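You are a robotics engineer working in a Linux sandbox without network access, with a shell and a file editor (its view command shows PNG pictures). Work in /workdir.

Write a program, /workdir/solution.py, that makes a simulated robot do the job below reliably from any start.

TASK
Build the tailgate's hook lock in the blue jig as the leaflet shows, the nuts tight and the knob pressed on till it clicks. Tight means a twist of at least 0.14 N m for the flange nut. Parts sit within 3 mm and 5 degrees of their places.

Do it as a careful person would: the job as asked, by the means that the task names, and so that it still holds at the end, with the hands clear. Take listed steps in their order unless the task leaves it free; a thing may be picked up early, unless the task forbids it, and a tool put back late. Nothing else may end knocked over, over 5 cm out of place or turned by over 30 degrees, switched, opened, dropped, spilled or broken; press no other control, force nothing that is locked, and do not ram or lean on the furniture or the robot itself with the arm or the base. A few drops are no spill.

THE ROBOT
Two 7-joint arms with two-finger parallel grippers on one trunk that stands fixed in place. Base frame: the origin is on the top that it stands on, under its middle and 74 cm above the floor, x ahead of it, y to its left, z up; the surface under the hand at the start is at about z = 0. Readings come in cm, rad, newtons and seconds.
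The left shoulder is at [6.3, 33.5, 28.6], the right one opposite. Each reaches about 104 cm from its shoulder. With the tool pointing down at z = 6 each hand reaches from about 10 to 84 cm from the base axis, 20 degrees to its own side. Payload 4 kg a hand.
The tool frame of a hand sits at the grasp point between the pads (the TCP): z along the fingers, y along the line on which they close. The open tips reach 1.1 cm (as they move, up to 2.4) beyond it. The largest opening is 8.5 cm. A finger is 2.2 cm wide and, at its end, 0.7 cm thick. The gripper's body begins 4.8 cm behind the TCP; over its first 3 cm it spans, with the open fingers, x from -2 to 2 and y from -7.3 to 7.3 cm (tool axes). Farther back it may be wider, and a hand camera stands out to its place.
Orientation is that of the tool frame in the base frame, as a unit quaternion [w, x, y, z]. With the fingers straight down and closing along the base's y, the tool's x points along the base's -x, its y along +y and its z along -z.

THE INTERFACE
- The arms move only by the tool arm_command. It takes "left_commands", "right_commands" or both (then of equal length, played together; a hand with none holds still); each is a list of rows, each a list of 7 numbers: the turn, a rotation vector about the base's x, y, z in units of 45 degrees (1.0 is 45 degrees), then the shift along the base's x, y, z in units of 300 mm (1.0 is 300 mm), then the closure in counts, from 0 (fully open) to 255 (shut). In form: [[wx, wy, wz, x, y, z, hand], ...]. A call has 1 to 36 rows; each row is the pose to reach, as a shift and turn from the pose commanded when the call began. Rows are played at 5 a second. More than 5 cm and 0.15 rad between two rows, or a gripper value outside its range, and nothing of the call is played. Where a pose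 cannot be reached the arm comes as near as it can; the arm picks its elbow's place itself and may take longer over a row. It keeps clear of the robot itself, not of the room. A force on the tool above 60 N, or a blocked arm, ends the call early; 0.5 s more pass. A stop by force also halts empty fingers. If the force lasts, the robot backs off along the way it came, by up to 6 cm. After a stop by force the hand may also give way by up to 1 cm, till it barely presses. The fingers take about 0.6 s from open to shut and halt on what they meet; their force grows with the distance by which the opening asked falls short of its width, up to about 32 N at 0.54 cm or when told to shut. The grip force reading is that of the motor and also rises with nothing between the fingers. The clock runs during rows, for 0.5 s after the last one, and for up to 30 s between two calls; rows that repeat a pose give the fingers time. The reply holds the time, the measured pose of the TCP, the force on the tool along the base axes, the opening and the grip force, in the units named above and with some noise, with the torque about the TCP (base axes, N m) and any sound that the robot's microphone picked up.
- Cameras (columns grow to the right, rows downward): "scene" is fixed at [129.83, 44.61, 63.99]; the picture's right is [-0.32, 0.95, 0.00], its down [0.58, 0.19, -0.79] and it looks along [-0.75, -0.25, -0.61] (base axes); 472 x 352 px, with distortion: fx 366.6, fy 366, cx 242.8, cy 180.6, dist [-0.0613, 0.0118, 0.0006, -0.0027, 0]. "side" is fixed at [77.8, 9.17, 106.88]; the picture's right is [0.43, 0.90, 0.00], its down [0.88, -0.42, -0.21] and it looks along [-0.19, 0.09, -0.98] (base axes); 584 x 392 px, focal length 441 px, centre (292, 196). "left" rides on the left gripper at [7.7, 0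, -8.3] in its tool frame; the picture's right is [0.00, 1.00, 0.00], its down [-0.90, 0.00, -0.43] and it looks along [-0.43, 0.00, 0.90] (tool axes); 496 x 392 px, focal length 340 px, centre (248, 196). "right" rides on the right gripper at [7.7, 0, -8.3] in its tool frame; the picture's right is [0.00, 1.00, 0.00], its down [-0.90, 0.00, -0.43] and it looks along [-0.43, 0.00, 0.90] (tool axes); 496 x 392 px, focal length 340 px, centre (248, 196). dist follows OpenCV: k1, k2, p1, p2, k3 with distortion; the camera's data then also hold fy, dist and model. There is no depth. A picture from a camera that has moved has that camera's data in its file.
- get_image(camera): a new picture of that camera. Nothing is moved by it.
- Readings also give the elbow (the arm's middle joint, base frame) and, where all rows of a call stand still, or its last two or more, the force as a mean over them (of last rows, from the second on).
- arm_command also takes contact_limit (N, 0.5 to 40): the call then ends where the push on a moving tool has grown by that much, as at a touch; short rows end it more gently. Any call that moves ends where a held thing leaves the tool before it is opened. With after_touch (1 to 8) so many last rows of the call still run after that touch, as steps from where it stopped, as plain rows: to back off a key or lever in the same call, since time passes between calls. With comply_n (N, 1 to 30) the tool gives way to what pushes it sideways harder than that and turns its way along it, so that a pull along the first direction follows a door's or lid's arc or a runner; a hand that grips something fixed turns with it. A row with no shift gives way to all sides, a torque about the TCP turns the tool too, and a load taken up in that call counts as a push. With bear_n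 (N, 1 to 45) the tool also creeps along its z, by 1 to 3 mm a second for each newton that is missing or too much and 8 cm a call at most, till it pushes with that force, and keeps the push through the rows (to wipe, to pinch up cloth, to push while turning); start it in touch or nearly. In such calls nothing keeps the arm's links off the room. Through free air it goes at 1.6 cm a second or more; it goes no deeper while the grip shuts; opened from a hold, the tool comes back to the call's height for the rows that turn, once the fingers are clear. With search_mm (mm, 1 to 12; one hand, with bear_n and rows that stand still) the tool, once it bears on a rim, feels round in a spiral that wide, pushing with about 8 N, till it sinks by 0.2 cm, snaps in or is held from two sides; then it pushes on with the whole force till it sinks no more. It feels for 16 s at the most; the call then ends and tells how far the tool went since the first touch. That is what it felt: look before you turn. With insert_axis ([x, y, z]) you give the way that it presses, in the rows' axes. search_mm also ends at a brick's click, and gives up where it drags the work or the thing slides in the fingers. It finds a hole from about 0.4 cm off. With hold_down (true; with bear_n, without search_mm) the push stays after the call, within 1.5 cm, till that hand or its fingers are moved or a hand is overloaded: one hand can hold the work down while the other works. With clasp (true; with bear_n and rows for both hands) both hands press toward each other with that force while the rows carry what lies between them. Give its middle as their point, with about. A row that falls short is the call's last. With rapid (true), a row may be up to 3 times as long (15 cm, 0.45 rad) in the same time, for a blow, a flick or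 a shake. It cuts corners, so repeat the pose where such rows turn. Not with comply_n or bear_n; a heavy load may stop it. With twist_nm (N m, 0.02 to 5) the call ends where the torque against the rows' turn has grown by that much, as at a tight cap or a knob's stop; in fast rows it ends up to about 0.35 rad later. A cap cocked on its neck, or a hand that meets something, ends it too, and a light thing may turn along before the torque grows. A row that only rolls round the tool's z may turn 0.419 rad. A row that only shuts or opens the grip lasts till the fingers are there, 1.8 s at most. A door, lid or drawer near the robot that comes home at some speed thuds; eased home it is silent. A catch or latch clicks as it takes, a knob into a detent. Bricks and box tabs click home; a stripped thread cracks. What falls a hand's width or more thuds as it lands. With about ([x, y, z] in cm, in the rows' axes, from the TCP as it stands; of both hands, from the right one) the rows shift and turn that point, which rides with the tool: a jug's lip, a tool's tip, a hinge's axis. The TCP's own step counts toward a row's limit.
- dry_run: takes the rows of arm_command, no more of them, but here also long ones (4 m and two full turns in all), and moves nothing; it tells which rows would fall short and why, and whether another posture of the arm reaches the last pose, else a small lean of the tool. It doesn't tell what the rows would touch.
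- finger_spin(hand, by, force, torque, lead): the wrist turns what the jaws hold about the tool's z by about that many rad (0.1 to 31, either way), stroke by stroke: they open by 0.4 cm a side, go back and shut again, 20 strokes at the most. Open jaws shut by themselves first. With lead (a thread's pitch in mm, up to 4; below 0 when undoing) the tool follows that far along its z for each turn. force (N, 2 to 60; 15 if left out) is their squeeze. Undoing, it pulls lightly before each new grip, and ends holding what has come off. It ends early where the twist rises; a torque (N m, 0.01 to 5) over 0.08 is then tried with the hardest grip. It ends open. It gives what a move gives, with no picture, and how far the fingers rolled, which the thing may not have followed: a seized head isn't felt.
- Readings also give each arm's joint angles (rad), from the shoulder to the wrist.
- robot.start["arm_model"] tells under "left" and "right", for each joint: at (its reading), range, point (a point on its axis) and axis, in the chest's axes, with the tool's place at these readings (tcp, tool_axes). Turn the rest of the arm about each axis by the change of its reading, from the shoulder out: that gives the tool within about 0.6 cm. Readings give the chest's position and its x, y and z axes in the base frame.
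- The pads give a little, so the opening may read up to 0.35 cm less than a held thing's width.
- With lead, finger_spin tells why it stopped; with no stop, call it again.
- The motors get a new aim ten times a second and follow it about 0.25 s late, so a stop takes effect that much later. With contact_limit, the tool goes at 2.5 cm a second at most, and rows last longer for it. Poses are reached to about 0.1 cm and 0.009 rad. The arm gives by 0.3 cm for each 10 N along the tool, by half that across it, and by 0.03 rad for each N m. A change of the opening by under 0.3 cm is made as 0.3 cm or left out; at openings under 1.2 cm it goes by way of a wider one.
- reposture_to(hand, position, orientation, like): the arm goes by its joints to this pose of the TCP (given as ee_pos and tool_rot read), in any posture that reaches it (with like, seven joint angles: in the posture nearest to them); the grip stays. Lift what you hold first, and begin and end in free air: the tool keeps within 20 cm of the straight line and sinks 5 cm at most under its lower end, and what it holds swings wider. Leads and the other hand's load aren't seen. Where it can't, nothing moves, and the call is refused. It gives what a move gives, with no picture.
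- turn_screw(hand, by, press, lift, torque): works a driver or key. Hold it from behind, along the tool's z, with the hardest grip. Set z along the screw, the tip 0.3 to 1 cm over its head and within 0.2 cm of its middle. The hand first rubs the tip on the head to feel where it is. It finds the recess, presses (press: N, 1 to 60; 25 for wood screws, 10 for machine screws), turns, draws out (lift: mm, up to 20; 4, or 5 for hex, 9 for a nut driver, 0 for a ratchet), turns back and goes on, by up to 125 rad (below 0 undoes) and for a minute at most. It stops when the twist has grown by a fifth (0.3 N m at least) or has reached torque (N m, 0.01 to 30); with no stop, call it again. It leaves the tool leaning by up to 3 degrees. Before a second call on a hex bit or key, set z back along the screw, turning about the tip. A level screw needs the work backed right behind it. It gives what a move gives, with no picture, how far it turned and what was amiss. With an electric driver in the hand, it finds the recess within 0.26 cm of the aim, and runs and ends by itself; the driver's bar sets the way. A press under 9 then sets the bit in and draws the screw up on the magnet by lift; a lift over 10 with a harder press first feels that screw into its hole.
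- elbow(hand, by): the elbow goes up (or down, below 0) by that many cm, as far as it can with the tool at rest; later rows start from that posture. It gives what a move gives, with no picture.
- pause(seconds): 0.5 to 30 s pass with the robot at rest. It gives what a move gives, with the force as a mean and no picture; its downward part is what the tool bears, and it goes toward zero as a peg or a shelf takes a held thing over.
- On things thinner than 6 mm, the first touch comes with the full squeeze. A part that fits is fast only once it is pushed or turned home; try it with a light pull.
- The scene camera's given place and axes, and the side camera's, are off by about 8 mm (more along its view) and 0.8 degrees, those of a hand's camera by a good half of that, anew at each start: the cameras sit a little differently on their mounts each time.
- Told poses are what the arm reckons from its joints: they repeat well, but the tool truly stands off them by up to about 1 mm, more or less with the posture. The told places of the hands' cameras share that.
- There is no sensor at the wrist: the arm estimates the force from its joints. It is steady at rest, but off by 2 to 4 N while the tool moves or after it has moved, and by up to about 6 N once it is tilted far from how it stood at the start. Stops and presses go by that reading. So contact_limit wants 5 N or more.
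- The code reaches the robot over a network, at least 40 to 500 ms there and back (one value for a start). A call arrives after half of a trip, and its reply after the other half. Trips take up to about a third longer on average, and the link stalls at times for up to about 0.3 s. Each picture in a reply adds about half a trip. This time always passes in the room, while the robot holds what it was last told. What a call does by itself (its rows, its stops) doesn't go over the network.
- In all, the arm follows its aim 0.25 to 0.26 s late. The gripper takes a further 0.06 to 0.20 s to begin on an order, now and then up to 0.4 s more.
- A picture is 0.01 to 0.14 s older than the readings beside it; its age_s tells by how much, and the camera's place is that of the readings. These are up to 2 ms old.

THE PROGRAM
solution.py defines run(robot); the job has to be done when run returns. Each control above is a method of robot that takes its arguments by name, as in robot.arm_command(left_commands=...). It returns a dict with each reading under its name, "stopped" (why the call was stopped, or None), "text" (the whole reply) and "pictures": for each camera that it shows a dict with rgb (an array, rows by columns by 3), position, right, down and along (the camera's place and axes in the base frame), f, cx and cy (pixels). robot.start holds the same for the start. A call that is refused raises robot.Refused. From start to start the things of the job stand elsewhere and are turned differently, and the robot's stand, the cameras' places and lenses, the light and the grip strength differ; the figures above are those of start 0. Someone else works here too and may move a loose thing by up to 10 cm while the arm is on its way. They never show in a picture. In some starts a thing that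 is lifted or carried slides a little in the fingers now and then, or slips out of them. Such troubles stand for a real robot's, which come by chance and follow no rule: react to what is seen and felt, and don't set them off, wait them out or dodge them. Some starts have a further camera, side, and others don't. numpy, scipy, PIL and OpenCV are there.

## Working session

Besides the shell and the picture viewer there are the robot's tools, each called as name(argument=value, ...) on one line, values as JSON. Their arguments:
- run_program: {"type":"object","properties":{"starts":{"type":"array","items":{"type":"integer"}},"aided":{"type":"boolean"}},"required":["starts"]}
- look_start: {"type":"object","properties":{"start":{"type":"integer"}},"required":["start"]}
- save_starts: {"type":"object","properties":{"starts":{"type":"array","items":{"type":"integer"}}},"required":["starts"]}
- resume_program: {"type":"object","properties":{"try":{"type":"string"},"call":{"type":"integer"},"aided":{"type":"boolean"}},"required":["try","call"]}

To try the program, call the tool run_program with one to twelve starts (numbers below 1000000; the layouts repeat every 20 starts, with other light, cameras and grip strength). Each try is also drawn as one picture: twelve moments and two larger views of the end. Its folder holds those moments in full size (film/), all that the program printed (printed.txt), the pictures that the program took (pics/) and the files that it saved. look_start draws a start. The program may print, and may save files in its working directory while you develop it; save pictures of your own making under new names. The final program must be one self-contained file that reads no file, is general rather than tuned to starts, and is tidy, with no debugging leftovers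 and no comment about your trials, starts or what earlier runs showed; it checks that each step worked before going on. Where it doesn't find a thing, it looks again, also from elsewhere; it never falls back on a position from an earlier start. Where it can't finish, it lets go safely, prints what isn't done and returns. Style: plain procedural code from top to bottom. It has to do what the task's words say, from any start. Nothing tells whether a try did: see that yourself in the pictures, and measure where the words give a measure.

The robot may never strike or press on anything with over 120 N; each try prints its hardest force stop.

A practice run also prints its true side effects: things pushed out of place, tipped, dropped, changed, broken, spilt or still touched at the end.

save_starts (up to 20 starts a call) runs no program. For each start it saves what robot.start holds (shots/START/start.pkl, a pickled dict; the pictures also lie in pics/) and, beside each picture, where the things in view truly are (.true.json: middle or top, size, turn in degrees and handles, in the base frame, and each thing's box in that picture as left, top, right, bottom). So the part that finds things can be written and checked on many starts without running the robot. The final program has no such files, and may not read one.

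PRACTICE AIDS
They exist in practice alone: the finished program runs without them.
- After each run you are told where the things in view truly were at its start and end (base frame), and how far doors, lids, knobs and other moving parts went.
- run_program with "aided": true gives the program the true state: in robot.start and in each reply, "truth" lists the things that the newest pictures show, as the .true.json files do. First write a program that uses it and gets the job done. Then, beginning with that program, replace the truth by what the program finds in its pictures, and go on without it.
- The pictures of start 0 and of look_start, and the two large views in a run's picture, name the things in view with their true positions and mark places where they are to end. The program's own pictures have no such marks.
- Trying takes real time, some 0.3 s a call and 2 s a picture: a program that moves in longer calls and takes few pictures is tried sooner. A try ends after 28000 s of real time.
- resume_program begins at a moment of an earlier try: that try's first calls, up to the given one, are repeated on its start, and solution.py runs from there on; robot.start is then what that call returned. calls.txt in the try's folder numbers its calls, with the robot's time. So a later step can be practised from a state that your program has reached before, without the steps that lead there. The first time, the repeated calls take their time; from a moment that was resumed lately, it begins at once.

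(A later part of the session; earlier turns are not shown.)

```bash
cd /workdir && cat src/e_look.py src/r_run.py
```

```text
# ---------------------------------------------------------------- Colours

# Bounds on log(red / green), log(blue / green) and log(green), each less that of the table's wood.
COLOURS = {
    "steel": ((-0.32, 0.1, -1.1), (-0.04, 0.47, 9)),
    "grey": ((-0.32, 0.1, -9), (0.06, 0.5, 0.05)),
    "black": ((-0.38, 0.0, -9), (0.1, 0.55, -0.3)),
    "white": ((-0.38, 0.1, 0.1), (-0.04, 0.52, 9)),
    "gold": ((-0.2, -9, -1.6), (0.45, -0.26, 9)),
    "brown": ((0.08, -0.5, -2), (0.45, -0.06, 9)),
    "blue": ((-1.2, 0.46, -1.2), (-0.28, 1.2, 9)),
    "red": ((0.5, -0.5, -9), (9, 0.6, 9)),
    "green": ((-9, -0.6, -9), (-0.45, 0.42, 9)),
}


def tints(image):
    red, green, blue = np.moveaxis(np.log(np.maximum(image, 0) + 4), -1, 0)
    return np.stack([red - green, blue - green, green], -1)


def table_grid(step):
    return np.stack(np.meshgrid(np.arange(15, 95, step), np.arange(-38, 38, step), 0.0), -1).reshape(-1, 3)


def wood_tint(views):
    found = []
    for view in views:
        pixels = project(view, table_grid(1.0))
        column, row = pixels[in_picture(view, pixels)].T.astype(int)
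        found.append(tints(view.image[row, column]))
    found = np.vstack(found)
    return np.median(found[(found[:, 1] < -0.15) & (found[:, 2] > 3.3)], 0)


def coloured(view, colour):
    low, high = COLOURS[colour]
    tint = tints(view.image) - view.wood
    return ((tint > low) & (tint < high)).all(-1)


def find_by_colour(colour, corners, views, poses):
    """The pose at which a four-cornered face has the colour along its border and nothing beside it has."""
    middle = corners.mean(0)
    border = np.linspace(corners, np.roll(corners, 1, 0), 13)[1:-1].reshape(-1, 3)
    inward = unit(middle - (corners + np.roll(corners, 1, 0)) / 2)
    step = np.tile(inward, (11, 1)) * 0.6
    points, sign = apply(poses, np.vstack([border + step, border - step])), np.repeat([1, -1], len(border))
    score = np.zeros(len(poses))
    for view in views:
        mask = cv2.GaussianBlur(coloured(view, colour).astype(np.float32), (0, 0), 1)
        pixels = project(view, points)
        seen = in_picture(view, pixels)
        pixels = np.where(seen[..., None], pixels + 0.5, 0).astype(int)
        score += (seen * (mask[pixels[..., 1], pixels[..., 0]] - 0.5)) @ sign
    return poses[np.argmax(score)], score.max() / len(border)


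def pose_grid(xs, ys, yaws):
    x, y, yaw = (values.ravel() for values in np.meshgrid(xs, ys, yaws))
    return frame(np.c_[x, y, np.full(len(x), S.table)], about(2, yaw))


def poses_round(pose, reach, turn, count=9):
    span = np.linspace(-1, 1, count)
    return pose_grid(pose[0, 3] + reach * span, pose[1, 3] + reach * span, yaw_of(pose) + turn * span)


# ---------------------------------------------------------------- Taking pictures

def make_view(picture):
    """A picture without its lens's distortion, with the camera's pose as told."""
    centre, focal = np.array([picture["cx"], picture["cy"]]) - 0.5, picture["f"]
    rgb = picture["rgb"]
    if "dist" in picture:
        lens, ideal = (np.array([[focal, 0, centre[0]], [0, fy, centre[1]], [0, 0, 1]]) for fy in (picture.get("fy", focal), focal))
        rgb = cv2.undistort(rgb, lens, np.array(picture["dist"], float), None, ideal)
    axes = Rotation.from_matrix(np.c_[picture["right"], picture["down"], picture["along"]]).as_matrix()
    return SimpleNamespace(image=cv2.GaussianBlur(rgb.astype(np.float32), (0, 0), 0.6), focal=focal, centre=centre,
                           camera=frame(picture["position"], axes), blockers=[])


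def snap():
    """A picture from the hand camera."""
    view = make_view(S.robot.get_image(camera=S.hand)["pictures"][S.hand])
    S.slips.append(change(view.camera, tool() @ MOUNT))  # the camera's told pose is off by a steady amount
    view.told, view.opening, view.wood = view.camera, opening(), S.wood
    return placed(view)


def placed(view):
    view.tool = nudged(view.told, np.median(S.slips, 0)) @ inv(MOUNT)
    view.camera = view.tool @ S.mount
    view.blockers = solids(finger_solids(view.opening), view.tool)
    return view


def cheapest(costs, extra_cost, batch=60):
    """The index with the least cost, and that cost; extra_cost is dear and is asked for as few as can be."""
    order, best, least = np.argsort(costs), None, np.inf
    for first in range(0, len(order), batch):
        group = order[first:first + batch]
        group = group[costs[group] < least]
        if not len(group):
            break
        total = costs[group] + extra_cost(group)
        if total.min() < least:
            best, least = group[np.argmin(total)], total.min()
    return best, least


def strain(margin):
    """The cost of a posture near the joints' limits."""
    return np.where(margin > 0.06, 8 * np.maximum(0, 0.4 - margin) ** 2, np.inf)


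def joint_distance(joints, others):
    return norm((joints - others) * (1.5, 1.5, 1, 1.5, 1, 1, 0.7), axis=-1)


def look_at(point, distance, like=None, unlike=(), subject=None, slant=0.25):
    """Takes a picture of a point, from a posture near the pose like and from other sides than the views unlike."""
    yaw, lean, aside, stretch = (values.ravel() for values in np.meshgrid(
        np.arange(24) * np.pi / 12, np.radians([-40, -27, -14, 0, 13, 26, 40, 55]), (-0.2, 0, 0.2), (1, 1.3, 1.7)))
    turn = attitude(yaw, lean)
    if like is not None:
        turn[lean == 0] = about(2, wrap(yaw[lean == 0]) / 3) @ like[:3, :3]
    ray = np.einsum("nij,nj->ni", turn @ S.mount[:3, :3], unit(np.c_[aside, 0 * aside - 0.08, 0 * aside + 1]))
    eyes = point - ray * distance * stretch[:, None]
    poses = frame(eyes - turn @ S.mount[:3, 3], turn)
    joints, margin = joints_for(poses)
    wanted = reading("joint angles") if like is None else joints_for(like)[0]
    steep = np.arccos(-ray[:, 2])
    costs = (strain(margin) + joint_distance(joints, wanted) * (0.4 if like is None else 1) + 0.15 * joint_distance(joints, reading("joint angles"))
             + 2 * np.maximum(0, steep - slant) ** 2 + 1.5 * (stretch - 1) + abs(aside))
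    for view in unlike:
        costs += 12 * np.maximum(0, 0.36 - norm(ray - unit(point - view.camera[:3, 3]), axis=1))
    blockers = obstacles(subject)

    def in_the_way(group):
        covered = [hidden(point[None] + 0.3 * UP, eye, blockers)[0] for eye in eyes[group]]
        return np.where(free_room(poses[group]) > 1.2, 3.0 * np.array(covered), np.inf)

    best, _ = cheapest(costs, in_the_way, 20)
    return [snap()] if best is not None and travel(poses[best]) else []


# ---------------------------------------------------------------- Setting up

def new_thing(kind, pose, match=1.0):
    thing = SimpleNamespace(kind=kind, pose=pose, match=match, built=False, failed=[])
    S.things.append(thing)
    return thing


def find_roughly(thing, colour, corners, views, poses=None):
    """Places a thing by the colour of a four-cornered face, at or near its known pose; tells whether it was seen."""
    if poses is not None:
        thing.pose = find_by_colour(colour, corners, views, poses)[0]
    for reach, turn in ((5, 0.15), (1.2, 0.04), (0.3, 0.01)):
        thing.pose, score = find_by_colour(colour, corners, views, poses_round(thing.pose, reach, turn, 13))
    return score > 0.25


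def find_jig(views, poses=None):
    return find_roughly(S.jig, "blue", box(-15, 15, -6.8, 6.8, 0, 1)[[1, 5, 7, 3]], views, poses)


def find_leaflet(views, poses=None):
    return find_roughly(S.leaflet, "white", S.shapes["leaflet"].corners[[0, 4, 6, 2]], views, poses)


def fixed_views(pictures):
    views = [make_view(picture) for name, picture in pictures.items() if name in ("scene", "side")]
    for view in views:
        view.wood = wood_tint([view])
    return views


def rest_other_arm():
    """Lifts the idle arm over the leaflet and draws it back to its own side; then takes up the working arm."""
    S.hand = "right" if S.side > 0 else "left"
    S.aim = start = tool()
    rested = all(glide(frame((x, y, 43), start[:3, :3])) for x, y in (start[:2, 3], (46, -27 * S.side)))
    S.hand = "left" if S.side > 0 else "right"
    S.aim = tool()
    return rested


def pad_shape(width):
    tip, y = tip_at(width) + 0.02, width / 2 + 0.04
    pad = slab([(x, z, 0.5) for x in (-0.6, 0.6) for z in (tip - 0.5, tip - 3.25)], y, y + 0.67)[:, [0, 2, 1]]
    pads = shape([pad, pad * (1, -1, 1)], spacing=0.15)
    pads.edges = pads.edges[pads.edges[:, 0, 2] > tip - 2.6]
    return pads


def calibrate(views):
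    """Finds how the hand camera sits on its mount, from the jig's edges and the finger pads."""
    pads, plate = pad_shape(views[0].opening), shape([box(-15, 15, -6.8, 6.8, 0.98, 1)], spacing=0.5)
    slack = (5, 5, 0.1, 1e-5, 1e-5, 0.1, 0.3, 0.3, 0.3, 0.01, 0.01, 0.01)
    masks = [[cv2.GaussianBlur(np.repeat(200 * mask[..., None], 3, 2).astype(np.float32), (0, 0), 1)
              for mask in (coloured(view, "blue"), coloured(view, "black"))] for view in views]
    for reach in (20, 12, 7, 4, 3, 2, 1.5, 1.5):
        found = []
        for view, (blue, black) in zip(views, masks):
            placed(view)
            rough = reach > 3
            outer = SimpleNamespace(**{**vars(view), "image": blue if rough else view.image})
            points, directions = outline(plate if rough else S.shapes["jig"], S.jig.pose, outer)
            offset, slope, weight = seek_edges(outer, points, directions, reach)
            lever = np.cross(points - view.camera[:3, 3], slope)
            found.append(np.c_[slope, np.cross(points - S.jig.pose[:3, 3], slope), -slope @ view.tool[:3, :3], -lever @ view.tool[:3, :3], offset, weight])
            inner = SimpleNamespace(**{**vars(view), "image": black if rough else view.image, "camera": S.mount, "blockers": []})
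            rows = contour(pads, S.mount[:3, 3])
            rows = rows[np.einsum("nd,nkd->nk", S.mount[:3, 3] - rows[:, 0], rows[:, 2:]).min(1) < 0]
            points, directions = visible(pads, np.eye(4), inner, rows, ())
            offset, slope, weight = seek_edges(inner, points, directions, reach)
            found.append(np.c_[0 * slope, 0 * slope, -slope, -np.cross(points - S.mount[:3, 3], slope), offset, 0.3 * weight])
        found = np.vstack(found)
        drift = np.r_[0, 0, S.jig.pose[2, 3], 0, 0, 0, change(MOUNT, S.mount)]
        step = solve(found[:, :12], found[:, 12], found[:, 13], reach, slack, drift)
        S.jig.pose, S.mount = nudged(S.jig.pose, step[:6]), nudged(S.mount, step[6:])
        if reach == 4:
            turned = [S.jig.pose, S.jig.pose @ flat(0, 0, 0, np.pi)]
            S.jig.pose = max(turned, key=lambda pose: support(S.shapes["jig"], pose, views))
    S.table = S.jig.pose[2, 3]
    return support(S.shapes["jig"], S.jig.pose, [placed(view) for view in views]) > 0.5


def view_jig():
    """Pictures of the jig from all round, near and far."""
    views, middle = [], S.jig.pose[:3, 3]
    outward = np.arctan2(*(middle - shoulder())[1::-1])
    for along, yaw, lean, distance in ((-9, -135, 5, 21), (9, -90, 0, 28), (9, -45, 25, 19), (0, 0, 25, 36),
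                                       (-8, 0, -10, 24), (-9, 45, 20, 19), (0, 90, 30, 30), (9, 135, 5, 21)):
        turn = attitude(outward + np.radians(yaw), np.radians(lean))
        eye = middle + (along, 0, 1) - turn @ MOUNT[:3, 2] * distance
        pose = frame(eye - turn @ MOUNT[:3, 3], turn)
        if joints_for(pose)[1] > 0.06 and free_room(pose[None])[0] > 1.5 and travel(pose):
            views.append(snap())
    return views


def table_side():
    """The middle of the table's working side, and its reach in x and y."""
    return (51, 12 * S.side), (57, 32)


def view_table(shift=0.0):
    """Pictures that cover the table on the jig's side."""
    spots = [(96, 30), (88, 18), (96, 6), (82, -2), (70, 10), (76, 30), (54, 30), (48, 6), (30, 28), (26, 4), (14, -4), (4, 14),
             (10, 22), (16, 34)]
    return [view for x, y in spots for view in look_at(np.array([x + shift, (y - shift) * S.side, S.table]), 33)]


def set_up(robot):
    vars(S).clear()
    vars(S).update(robot=robot, reply=robot.start, shapes=make_shapes(), things=[], built=[], held=None, closure=0,
                   table=0.0, mount=MOUNT, slips=[], wood=None, lost=[], shunned=[], clicked=False)
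    S.jig, S.leaflet = new_thing("jig", np.eye(4)), new_thing("leaflet", np.eye(4))
    views = fixed_views(robot.start["pictures"])
    seen = find_jig(views, pose_grid(np.arange(25, 80), np.arange(-30, 31), np.arange(24) * np.pi / 24))
    S.side = 1 if S.jig.pose[1, 3] > 0 else -1
    facings = np.pi * (S.side > 0) + np.linspace(-0.5, 0.5, 21)
    seen = find_leaflet(views, pose_grid(np.arange(30, 75), np.arange(-22, 23), facings)) and seen
    S.own = own_solids()
    S.home = frame((42, 24 * S.side, 24), attitude(0, 0))
    return seen


def survey():
    rest_other_arm()
    views = view_jig()
    S.wood = wood_tint(views)
    for view in views:
        view.wood = S.wood
    find_jig(views)
    ok = calibrate(views)
    views += view_table()
    find_leaflet(views)
    take_stock(views, *table_side())
    note("missing", missing())
    for kind in missing():
        search(kind, views, *table_side()) or search_table(kind)
    note("missing", missing())
    return ok
```

```bash
cd /workdir && cat src/f_find.py src/g_grasp.py
```

```text
# ---------------------------------------------------------------- Finding the loose parts

CELL = 0.15  # of the maps in which outlines are sought

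# For each kind: its colour, how many there are, its turns of symmetry (0 if round), and how it may rest,
# as (height of its origin, tilt); the usual way comes first.
KINDS = {
    "back plate": ("steel", 1, 1, [(0, 0)]),
    "cover plate": ("steel", 1, 1, [(0, 0)]),
    "hook": ("gold", 1, 1, [(0, 0)]),
    "lever": ("grey", 1, 1, [(0, 0)]),
    "link bar": ("steel", 1, 2, [(0, 0)]),
    "pin block": ("brown", 1, 2, [(0, 0)]),
    "washer stand": ("brown", 1, 2, [(0, 0)]),
    "knob": ("red", 1, 0, [(0, 0), (0.95, 1.35), (3.3, np.pi)]),
    "safety pin": ("green", 1, 0, [(0.3, 1.41)]),
    "washer": ("gold", 2, 0, [(1.2, 0), (0, 0)]),
    "buffer": ("grey", 1, 0, [(0, 0), (1.09, np.pi / 2)]),
    "bush": ("gold", 2, 0, [(0, 0), (0.79, np.pi / 2)]),
    "collar": ("steel", 2, 0, [(0, 0), (1.25, np.pi / 2)]),
    "nut": ("steel", 3, 6, [(0, 0), (1.08, 1.72), (1.4, np.pi)]),
    "link pin": ("steel", 2, 0, [(2.5, 0), (0.79, np.pi / 2), (2.7, np.pi)]),
}
HOLDERS = {"link pin": "pin block", "washer": "washer stand"}


def middle_of(thing):
    corners = S.shapes[thing.kind].corners
    return apply(thing.pose, (corners.min(0) + corners.max(0)) / 2)


def clear_part(view):
    """A mask of the picture's part in which the table shows from near enough."""
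    rows, columns = view.image.shape[:2]
    pixels = np.stack(np.meshgrid(np.arange(4, columns, 8), np.arange(4, rows, 8)), -1)
    rays = unit(np.dstack([(pixels - view.centre) / view.focal, np.ones(pixels.shape[:2])])) @ view.camera[:3, :3].T
    eye = view.camera[:3, 3]
    points = eye + rays * ((eye[2] - S.table - 1) / np.maximum(-rays[..., 2:], 0.01))
    blockers = view.blockers + S.own[:-1] + solids(S.shapes["leaflet"], S.leaflet.pose)
    clear = ~hidden(points.reshape(-1, 3), eye, blockers).reshape(rays.shape[:2]) & (rays[..., 2] < -0.5)
    return cv2.resize(cv2.erode(np.float32(clear), np.ones((3, 3)), borderValue=0), (columns, rows))


def edge_map(views, height, corner, size):
    """The edges on a level plane as the views agree on them, each a complex number with its angle doubled."""
    total, weight = np.zeros(size[::-1], np.complex64), 0.7
    cells = np.array([[CELL, 0, corner[0]], [0, CELL, corner[1]], [0, 0, height], [0, 0, 1]])
    for view in views:
        if not hasattr(view, "layers"):
            logs = np.log(view.image + 20)
            shade = logs.mean(-1, keepdims=True)
            view.layers = np.dstack([1.15 * (logs - shade) + 0.58 * shade, clear_part(view)])
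        lens = np.array([[view.focal, 0, view.centre[0]], [0, view.focal, view.centre[1]], [0, 0, 1]])
        plane = cv2.warpPerspective(view.layers, lens @ inv(view.camera)[:3] @ cells, size,
                                    flags=cv2.INTER_LINEAR | cv2.WARP_INVERSE_MAP)
        x, y, wide, high = cv2.boundingRect(np.uint8(plane[..., 3] > 0))
        if wide:
            part = plane[y:y + high, x:x + wide, :3]
            slope = cv2.Sobel(part, -1, 1, 0, scale=1 / 8) + 1j * cv2.Sobel(part, -1, 0, 1, scale=1 / 8)
            tensor = (slope * slope).sum(-1)
            total[y:y + high, x:x + wide] += plane[y:y + high, x:x + wide, 3] * tensor / (abs(tensor) + 0.003)
            weight = weight + plane[..., 3]
    return total / weight


def resting(kind, rest):
    """A part's pose at rest over the base's origin, and the points and directions of its main edges from above."""
    body, eye = S.shapes[kind], np.array([0.2, 0.1, 300.0])
    pose = frame((0, 0, S.table + rest[0]), about(1, rest[1]))
    rows = contour(body, apply(inv(pose), eye))
    points, directions = apply(pose, rows[:, 0]), rows[:, 1] @ pose[:3, :3].T
    level = (abs(directions[:, 2]) < 0.4) & ~hidden(points, eye, solids(body, pose))
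    heights = points[level, 2]
    height = max(heights, key=lambda z: (abs(heights - z) < 0.3).sum() + 0.01 * z)
    level &= abs(points[:, 2] - height) < 0.3 + 1.5 * np.sin(rest[1])
    return pose, points[level], directions[level]


def best_matches(kind, rest, views, middle, reach, count):
    """The poses within reach of a point at which a resting part's outline from above best matches the edges."""
    pose, points, directions = resting(kind, rest)
    corner, size = np.subtract(middle[:2], reach), tuple(2 * fft.next_fast_len(int(r / CELL)) for r in reach)
    edges, cell = edge_map(views, np.median(points[:, 2]), corner, size), CELL
    spots, across, turns = points[:, :2] @ (1, 1j), -(directions[:, :2] @ (1, 1j)) ** 2, KINDS[kind][2]
    if abs(spots).max() > 4:
        edges, cell = 1.3 * (ndimage.uniform_filter(edges, 3)[::2, ::2]), 2 * CELL
    sweep = 2 * np.pi if 0 < rest[1] < np.pi else 2 * np.pi / turns if turns else 0.01
    spectrum, best, best_yaw = fft.fft2(edges), np.zeros(edges.shape), np.zeros(edges.shape)
    for yaw in np.arange(0, sweep, 1.8 * cell / abs(spots).max()):
        stencil, turned = np.zeros(edges.shape, np.complex64), spots * np.exp(1j * yaw) / cell
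        np.add.at(stencil, (np.rint(turned.imag).astype(int), np.rint(turned.real).astype(int)),
                  across * np.exp(2j * yaw) / len(spots))
        score = fft.ifft2(spectrum * fft.fft2(stencil).conj()).real
        best_yaw[score > best] = yaw
        best = np.maximum(best, score)
    row, column = np.nonzero((best == ndimage.maximum_filter(best, 9)) & (best > 0.25))
    order = np.argsort(-best[row, column])[:count]
    return [flat(corner[0] + cell * x, corner[1] + cell * y, 0, best_yaw[y, x]) @ pose
            for y, x in zip(row[order], column[order])]


def colour_share(kind, pose, views, blockers):
    """The share of a part's skin that has its colour in the views."""
    body, hits = S.shapes[kind], [np.zeros(1)]
    rows = body.skin[::max(1, len(body.skin) // 300)]
    if kind == "safety pin":
        rows = rows[rows[:, 0, 2] > 3.9]
    low, high = COLOURS[KINDS[kind][0]]
    for view in views:
        eye = apply(inv(pose), view.camera[:3, 3])
        points, _ = visible(body, pose, view, rows[(unit(eye - rows[:, 0]) * rows[:, 1]).sum(1) > 0.25], blockers)
        column, row = np.rint(project(view, points)).astype(int).T
        tint = tints(view.image[row, column]) - view.wood
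        hits.append(np.where(view.image[row, column].max(1) > 235, 0.5, ((tint > low) & (tint < high)).all(-1)))
    return np.concatenate(hits).mean()


def views_of(point, views, most=4):
    """The nearest few of the views that show a point."""
    showing = [view for view in views if in_picture(view, project(view, point), 10)
               and not hidden(point[None], view.camera[:3, 3], view.blockers + S.own[:-1])[0]]
    return sorted(showing, key=lambda view: norm(view.camera[:3, 3] - point))[:most]


def likeness(kind, pose, views, blockers):
    """How well a part at a pose matches the views in outline and colour."""
    colour = colour_share(kind, pose, views, blockers)
    return support(S.shapes[kind], pose, views, blockers) * min(1, 0.3 + 1.5 * colour) + 0.1 * (kind == "safety pin")


def refit(thing, views, blockers, sink=0.02, fallen=False):
    """Fits a loose thing to the views, and tells how well it then matches. A fallen one may lean on something."""
    body, middle, axis = S.shapes[thing.kind], frame(middle_of(thing)), thing.pose[:3, 2]
    level, free = abs(axis[2]) > 0.999, (0.5, 0.5, 0.3, 0.1, 0.1, 0.2)
    if level:
        starts = [(thing.pose, (0.5, 0.5, 0.3 if fallen else sink, 1e-4, 1e-4, 0.2), 0)]
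        leans = [frame(0.3 * UP, rot(0.25 * way)) for way in ring(0, 0, 1, 0, 6) if fallen]
    else:
        starts = [(thing.pose, free, 0)]
        leans = [frame(along * axis + 0.5 * UP, rot(tilt * np.cross(UP, axis)))
                 for tilt in (-0.2, 0.2) for along in (-0.5, 0, 0.5)]
    starts += [(middle @ lean @ inv(middle) @ thing.pose, free, 0.1 * level) for lean in leans]
    thing.match = -1
    for start, slack, doubt in starts:
        if thing.match + doubt < 0.9:
            pose = fit([(body, start)], views, middle, slack, blockers) @ start
            match = likeness(thing.kind, pose, views, blockers) - doubt
            if match > thing.match:
                thing.pose, thing.match = pose, match
    return thing.match


def overlap(thing, other):
    """The share of a thing that lies over or under another."""
    skin = S.shapes[thing.kind].skin[:, 0]
    points = apply(thing.pose, skin[::max(1, len(skin) // 100)]) * (1, 1, 0) - UP
    return hidden(points, points.mean(0) + 300 * UP, solids(S.shapes[other.kind], other.pose)).mean()


def loose(kind=None):
    return [thing for thing in S.things if thing.kind in KINDS and kind in (None, thing.kind)
            and not thing.built and thing is not S.held]


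def missing():
    return [kind for kind in SITES if sum(thing.kind == kind for thing in S.things) < KINDS[kind][1]]


def stands_free(thing, most):
    """Whether a thing's place is not another's, and it has a holder under it if it stands raised."""
    others = [other for other in S.things if other is not S.held]
    shares = [(other.kind == HOLDERS.get(thing.kind), overlap(thing, other)) for other in others]
    needs_holder = thing.kind in HOLDERS and thing.pose[2, 3] > S.table + 1
    return (all(holder or share < most for holder, share in shares)
            and all(norm((middle_of(other) - middle_of(thing))[:2]) > 1.2 for other in others if other.kind in SITES)
            and (not needs_holder or any(holder and share > 0.3 for holder, share in shares))
            and all(overlap(other, thing) < most or HOLDERS.get(other.kind) == thing.kind for other in others))


def take_stock(views, middle, reach):
    """Adds to the known things what stands in the usual way within reach (in x and y) of a point, large ones first."""
    for kinds in (list(KINDS)[:7], list(KINDS)[7:]):
        blockers, found = obstacles(), []
        for kind in kinds:
            _, count, _, rests = KINDS[kind]
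            if sum(thing.kind == kind and thing.built for thing in S.things) == count:
                continue
            for pose in best_matches(kind, rests[0], views, middle, reach, count + 5):
                thing = SimpleNamespace(kind=kind, pose=pose)
                showing = views_of(middle_of(thing), views)
                if showing and colour_share(kind, pose, showing, blockers) > 0.15 and stands_free(thing, 0.75):
                    refit(thing, showing, blockers)
                    found.append(thing)
        for thing in sorted(found, key=lambda thing: -thing.match):
            if thing.match > 0.68 and stands_free(thing, 0.6):
                new_thing(thing.kind, thing.pose, thing.match)


def rests_on_something(thing, slack):
    """Whether a thing touches the table or another thing, and does not lie inside any."""
    skin = S.shapes[thing.kind].skin[:, 0]
    points = apply(thing.pose, skin[::max(1, len(skin) // 150)])
    gaps = np.minimum(clearance(frame(points), np.zeros((1, 4)), obstacles()), points[:, 2] - S.table)
    return gaps.min() < slack and (gaps < -slack).mean() < 0.08


def fallen_ones(kind, views, middle, reach):
    """Whatever may be a part that has fallen, in any way and on anything, the best match first."""
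    poses = [pose for height, tilt in KINDS[kind][3] for level in (0, 1.1, 2.3, 3.5, 4.8)
             for pose in best_matches(kind, (height + level, tilt), views, middle, reach, 4 if level else 7)]
    number = len(S.built)
    if kind == STEPS[number][0]:
        poses += [raised(goal_of(number), height) for height in (0, 1, *STEPS[number][3])]
    blockers, found = obstacles(), []
    for pose in poses:
        thing = SimpleNamespace(kind=kind, pose=pose)
        showing = views_of(middle_of(thing), views)
        if showing and colour_share(kind, pose, showing, blockers) > 0.15 and rests_on_something(thing, 0.6):
            refit(thing, showing, blockers, fallen=True)
            if rests_on_something(thing, 0.3):
                found.append(thing)
    return sorted(found, key=lambda thing: -thing.match)


def view_round(point, distance, count):
    views = []
    for _ in range(count):
        views += look_at(point, distance, unlike=views, slant=0.45)
    return views


def search(kind, views, middle, reach):
    """Seeks a missing part in views, and looks closer at what may be it; tells whether it was found."""
    take_stock(views, middle, reach)
    seen = []
    for thing in fallen_ones(kind, views, middle, reach) if kind in missing() else []:
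        spot, size = middle_of(thing), norm(np.ptp(S.shapes[kind].corners, axis=0))
        if thing.match > 0.3 and len(seen) < 4 and all(norm(spot - other) > 3 for other in seen):
            seen.append(spot)
            found = fallen_ones(kind, view_round(spot, 17 + size / 2, 3), spot, (4 + size, 4 + size))
            note("closer", kind, thing.match, spot, [(round(t.match, 2), t.pose[:3, 3], t.pose[:3, 2]) for t in found[:3]])
            if found and found[0].match > 0.6:
                new_thing(kind, found[0].pose, found[0].match)
                break
    return kind not in missing()


def forget(thing):
    """Strikes a thing off the known ones, to be sought round its last place."""
    S.things = [other for other in S.things if other is not thing]
    S.lost.append((thing.kind, middle_of(thing)))


def search_lost():
    """Looks for what has gone from its place, round that place first."""
    while S.lost:
        kind, spot = S.lost.pop()
        if kind in missing():
            set_fingers(OPEN)
            spot = np.array([*spot[:2], S.table])
            search(kind, view_round(spot, 30, 3), spot, (24, 24))


def search_table(kind):
    """Looks for a part all over the table, and again from other places; tells whether it was found."""
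    set_fingers(OPEN)
    return any(search(kind, view_table(shift), *table_side()) for shift in (5, -3, 1))


# ---------------------------------------------------------------- Choosing a grasp

ROUND, FLATS = np.arange(24) * np.pi / 12, np.array([0, np.pi])

# Where a part can be gripped: x and y of the spot, the foot and the top of the wall there, the wall's half length,
# the width, and the ways in which the hand may face. Only the first serves to build the part in; the others serve
# to fetch it from an awkward place.
SITES = {
    "back plate": [(0, 2.6, 1.6, 5.1, 0, 0.98, ROUND)],
    "cover plate": [(1.1, -4.66, 0.3, 2.35, 1.3, 0.24, FLATS), (0, -4.66, 0.3, 2.35, 0, 5, FLATS + np.pi / 2)],
    "hook": [(-4.15, 1.46, 0, 1, 1.1, 1.96, FLATS - 0.16), (0.26, -1.02, 0, 1, 0, 6.12, FLATS + 0.245),
             (0.5, -2, 0, 1, 0.6, 2.75, FLATS + 1.816), (-8.42, 0.1, 0, 1, 0.4, 2.15, FLATS + np.pi / 2)],
    "lever": [(3.2, 0, 0, 1, 1.2, 2, FLATS), (8, 0, 1, 2.4, 0, 1, ROUND), (-0.26, -1.02, 0, 1, 0, 6.12, FLATS - 0.245),
              (-0.5, -2, 0, 1, 0.6, 2.75, FLATS + 1.326)],
    "link bar": [(0, 0, 0, 0.8, 1.2, 2.02, FLATS), (3.4, 0, 0, 0.8, 0, 2.02, FLATS), (-3.4, 0, 0, 0.8, 0, 2.02, FLATS)],
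    "buffer": [(0, 0, 0.6, 3.3, 0, 2.18, ROUND)],
    "bush": [(0, 0, 0.6, 3.3, 0, 1.58, ROUND)],
    "washer": [(0, 0, 0, 0.4, 0, 2.96, ROUND)],
    "collar": [(0, 0, 0, 1.8, 0, 2.5, ROUND)],
    "link pin": [(0, 0, 1.7, 2.6, 0, 1.58, ROUND)],
    "nut": [(0, 0, 0.25, 1.4, 0.4, 1.7, ROUND[::4]), (0, 0, 0.25, 1.4, 0, 1.95, ROUND)],
    "safety pin": [(0, 0, 4.8, 5.6, 0, 2.2, ROUND)],
    "knob": [(0, 0, 1.9, 2.8, 0, 3, ROUND)],
}


# The heavy parts: their weight in N and their centre of gravity.
HEAVY = {"back plate": (5.3, (0.6, 0.9, 0.6)), "cover plate": (2.6, (1.2, -0.6, 0.2)),
         "hook": (2.4, (-3, 0.1, 0.5)), "lever": (2.2, (2.2, -0.6, 0.5))}


def weight_of(thing):
    return HEAVY.get(thing.kind, (0.5,))[0]


def ajar(width):
    """The opening with which the fingers pass a part."""
    return max(width + 0.8, 1.3)


def grasps_at(site, upright):
    """Tool poses in the part's frame, by facing and by stance, and for each stance how poorly it holds."""
    x, y, low, high, half, width, facings = site
    most_lean, lowest_tip = (64, low - 0.45) if upright else (176, low - 1.2)
    lean, rise, aside = (values.ravel() for values in np.meshgrid(
        np.radians(np.arange(-most_lean, most_lean + 1, 8)), np.arange(max(lowest_tip, high - 3.2), high + (0.5 if upright else 1.2), 0.15),
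        np.arange(-4, 5) * 0.2))
    turn, tip = attitude(0 * lean, lean), tip_at(width)
    stances = frame(np.c_[aside, 0 * aside, rise] - tip * turn[..., 2], turn)
    along, height = (values.ravel() for values in np.meshgrid(np.linspace(-half, half, 7), np.linspace(low, high, 25)))
    wall = apply(inv(stances), np.c_[along, 0 * along, height])
    touching = (abs(wall[..., 0]) < 0.95) & (wall[..., 2] < tip - 0.05) & (wall[..., 2] > tip - 3.4)
    count = np.maximum(touching.sum(1), 1)
    share = np.minimum(1, touching.mean(1) / 0.85 * max(1, half / 0.9))
    off_middle = (abs((touching * wall[..., 0]).sum(1)) + abs((touching * along).sum(1))) / count
    shallow = np.maximum(0, 0.6 - (touching * (tip - wall[..., 2])).max(1))
    costs = 3 * (1 - share) + 0.8 * off_middle + 0.1 * abs(aside) + 3 * shallow
    good = (share > 0.3) & ((costs <= np.repeat(costs.reshape(-1, 9).min(1), 9)) | (not upright))
    return frame((x, y, 0), about(2, facings))[:, None] @ stances[good], costs[good]


def reach_cost(poses, width, lifts=(0, 5)):
    """The cost of working at tool poses, from the tool's slant, the table, and the joints' limits at some lifts."""
    margin = np.min([joints_for(raised(poses, lift))[1] for lift in lifts], 0) if lifts else 1
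    tips = (poses[..., 2, 3] + tip_at(width) * poses[..., 2, 2] - 1.1 * abs(poses[..., 2, 0])
            - (width / 2 + 0.7) * abs(poses[..., 2, 1]))
    slant, camera_low = abs(1 + poses[..., 2, 2]) ** 0.5, np.minimum(poses[..., 2, 0], 0)
    return np.where(tips > S.table + 0.12, strain(margin) + 1.5 * slant + 2 * camera_low ** 2, np.inf)


def crowding(poses, width, around, itself=(), graze=0.0):
    """The cost of bringing the fingers down to tool poses among the solids around, astride the part itself."""
    costs, balls = np.zeros(len(poses)), hand_balls(ajar(width))
    for lift, wanted in ((0, 0.25), (0.7, 0.7), (2, 1), (4.5, 1)):
        left = np.isfinite(costs)
        if left.any():
            lifted = raised(poses[left], lift)
            gap = np.minimum(clearance(lifted, balls, around, 1.0) + graze, lowest(lifted, balls) - S.table)
            clear = (gap > 0.1) & (clearance(lifted, balls, itself, 0.5) > 0.12)
            costs[left] += np.where(clear, 2.5 * np.maximum(0, wanted + graze - gap), np.inf)
    return costs


def plan_grasp(thing, site, goal, final, graze=0.0):
    """The best way to hold a thing at a site, both where it lies and at a goal; None if there is none.

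    Of a goal that is not final, only the height and the tilt count. The plan's spin turns a round part at its goal.
    """
    around, itself, width = obstacles(thing), solids(S.shapes[thing.kind], thing.pose), site[5]
    holds, poor = grasps_at(site, thing.pose[2, 2] > 0.9 and goal[2, 2] > 0.9)
    picks, places = thing.pose @ holds, goal @ holds
    later = reach_cost(places, width, (0, 5, 9)) if final else 0.3 * reach_cost(places, width, ())
    if final and thing.kind == "nut":
        later[places[..., 2, 2] > -0.999] = np.inf  # it is spun about the tool's axis
    any_way_round = KINDS[thing.kind][2] != 1
    hoped, known = np.broadcast_to(later.min(0), later.shape) if any_way_round else later, {}

    def placing(facing, stance):
        facings = tuple(range(len(holds))) if any_way_round else (facing,)
        if (facings, stance) not in known:
            total = later[facings, stance] + crowding(places[facings, stance], width, around if final else ())
            known[facings, stance] = total.min(), facings[np.argmin(total)]
        return known[facings, stance]

    def crowds(group):
        facing, stance = np.unravel_index(group, later.shape)
        costs = crowding(picks[facing, stance], width, around, itself, graze)
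        for k in np.flatnonzero(np.isfinite(costs)):
            costs[k] += placing(facing[k], stance[k])[0] - hoped[facing[k], stance[k]]
        return costs

    costs = poor + reach_cost(picks, width) + hoped + 1.5 * np.maximum(0, shoulder_load(picks, weight_of(thing)) - 32.3)
    if thing.kind in HEAVY:  # it pivots between the pads if its weight hangs to their side
        weight, centre = HEAVY[thing.kind]
        costs += 0.2 * weight * abs(np.cross(np.subtract(centre, (*site[:2], 0)), holds[..., :3, 1])[..., 2])
    for failed in thing.failed:
        costs += 4 * np.maximum(0, 1 - norm(picks[..., :3, :3] - failed[:3, :3], axis=(-2, -1)))
    best, cost = cheapest(costs.ravel(), crowds, 80)
    if best is None:
        return None
    facing, stance = np.unravel_index(best, later.shape)
    spin = holds[placing(facing, stance)[1], stance] @ inv(holds[facing, stance])
    return SimpleNamespace(hold=holds[facing, stance], width=width, cost=cost, spin=spin, final=final, goal=goal @ spin)


def table_rests(kind):
    """The poses in which a part may be set down on the table, the better one first."""
    return [frame((0, 0, S.table + height), about(1, tilt)) for height, tilt in KINDS[kind][3]
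            if tilt < np.pi and (tilt or not height)]


def choose_grasp(thing, goal):
    """A grasp that builds the thing in; failing a fair one, one that only fetches it or sets it up."""
    direct = plan_grasp(thing, SITES[thing.kind][0], goal, True)
    if direct is not None and direct.cost < 6:
        return direct
    for graze in (0, 0.35):
        for rest in table_rests(thing.kind):
            plans = [plan_grasp(thing, site, rest, False, graze) for site in SITES[thing.kind]]
            options = [(plan.cost + 5 + 2 * (rank > 0), plan) for rank, plan in enumerate(plans) if plan is not None]
            if direct is not None:
                options.append((direct.cost, direct))
            if options:
                return min(options, key=lambda option: option[0])[1]
    return None


def spare_place(rest, goal):
    """A free place on the table for the held thing, best one from which it can be built in; None if there is none."""
    thing, around = S.held, obstacles()
    spots = pose_grid(np.arange(20, 76, 3.0), np.arange(0, 36, 3.0) * S.side, np.arange(12) * np.pi / 6)
    poses = spots @ raised(rest, -S.table)
    tools, radius = poses @ inv(S.grip), norm((spots[:, :3, 3] - shoulder())[:, :2], axis=1)
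    rim = S.shapes[thing.kind].edges[::5, 0]
    joints, margin = joints_for(tools)
    costs = (strain(np.minimum(margin, joints_for(raised(tools, 5))[1]))
             + 0.01 * norm(tools[:, :3, 3] - tool()[:3, 3], axis=1)
             + 0.3 * joint_distance(joints, reading("joint angles")) + 0.1 * np.maximum(0, abs(radius - 48) - 8)
             + 0.2 * np.maximum(0, abs(apply(poses, rim)[..., 1]).max(1) - 28))
    for spot in S.shunned:
        costs[norm(poses[:, :2, 3] - spot[:2], axis=1) < 6] += 5

    def crowds(group):
        gap = clearance(poses[group], np.c_[rim, 0 * rim[:, 0]], around, 3.5)
        return np.where(gap > 1, 3.5 - gap, np.inf) + crowding(raised(tools[group], 0.15), S.width, around)

    options = []
    for _ in range(12):
        best, cost = cheapest(costs, crowds)
        if best is None or sum(option < 50 for option, _ in options) == 4:
            break
        near = norm(poses[:, :3, 3] - poses[best, :3, 3], axis=1) < 7
        costs[near & (spots[:, :2, 0] @ spots[best, :2, 0] > 0)] += 0.5
        costs[best] = np.inf
        plan = plan_grasp(SimpleNamespace(kind=thing.kind, pose=poses[best], failed=[]), SITES[thing.kind][0], goal, True)
        options.append((cost + (plan.cost if plan else 50), best))
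    return poses[min(options)[1]] if options else None
```

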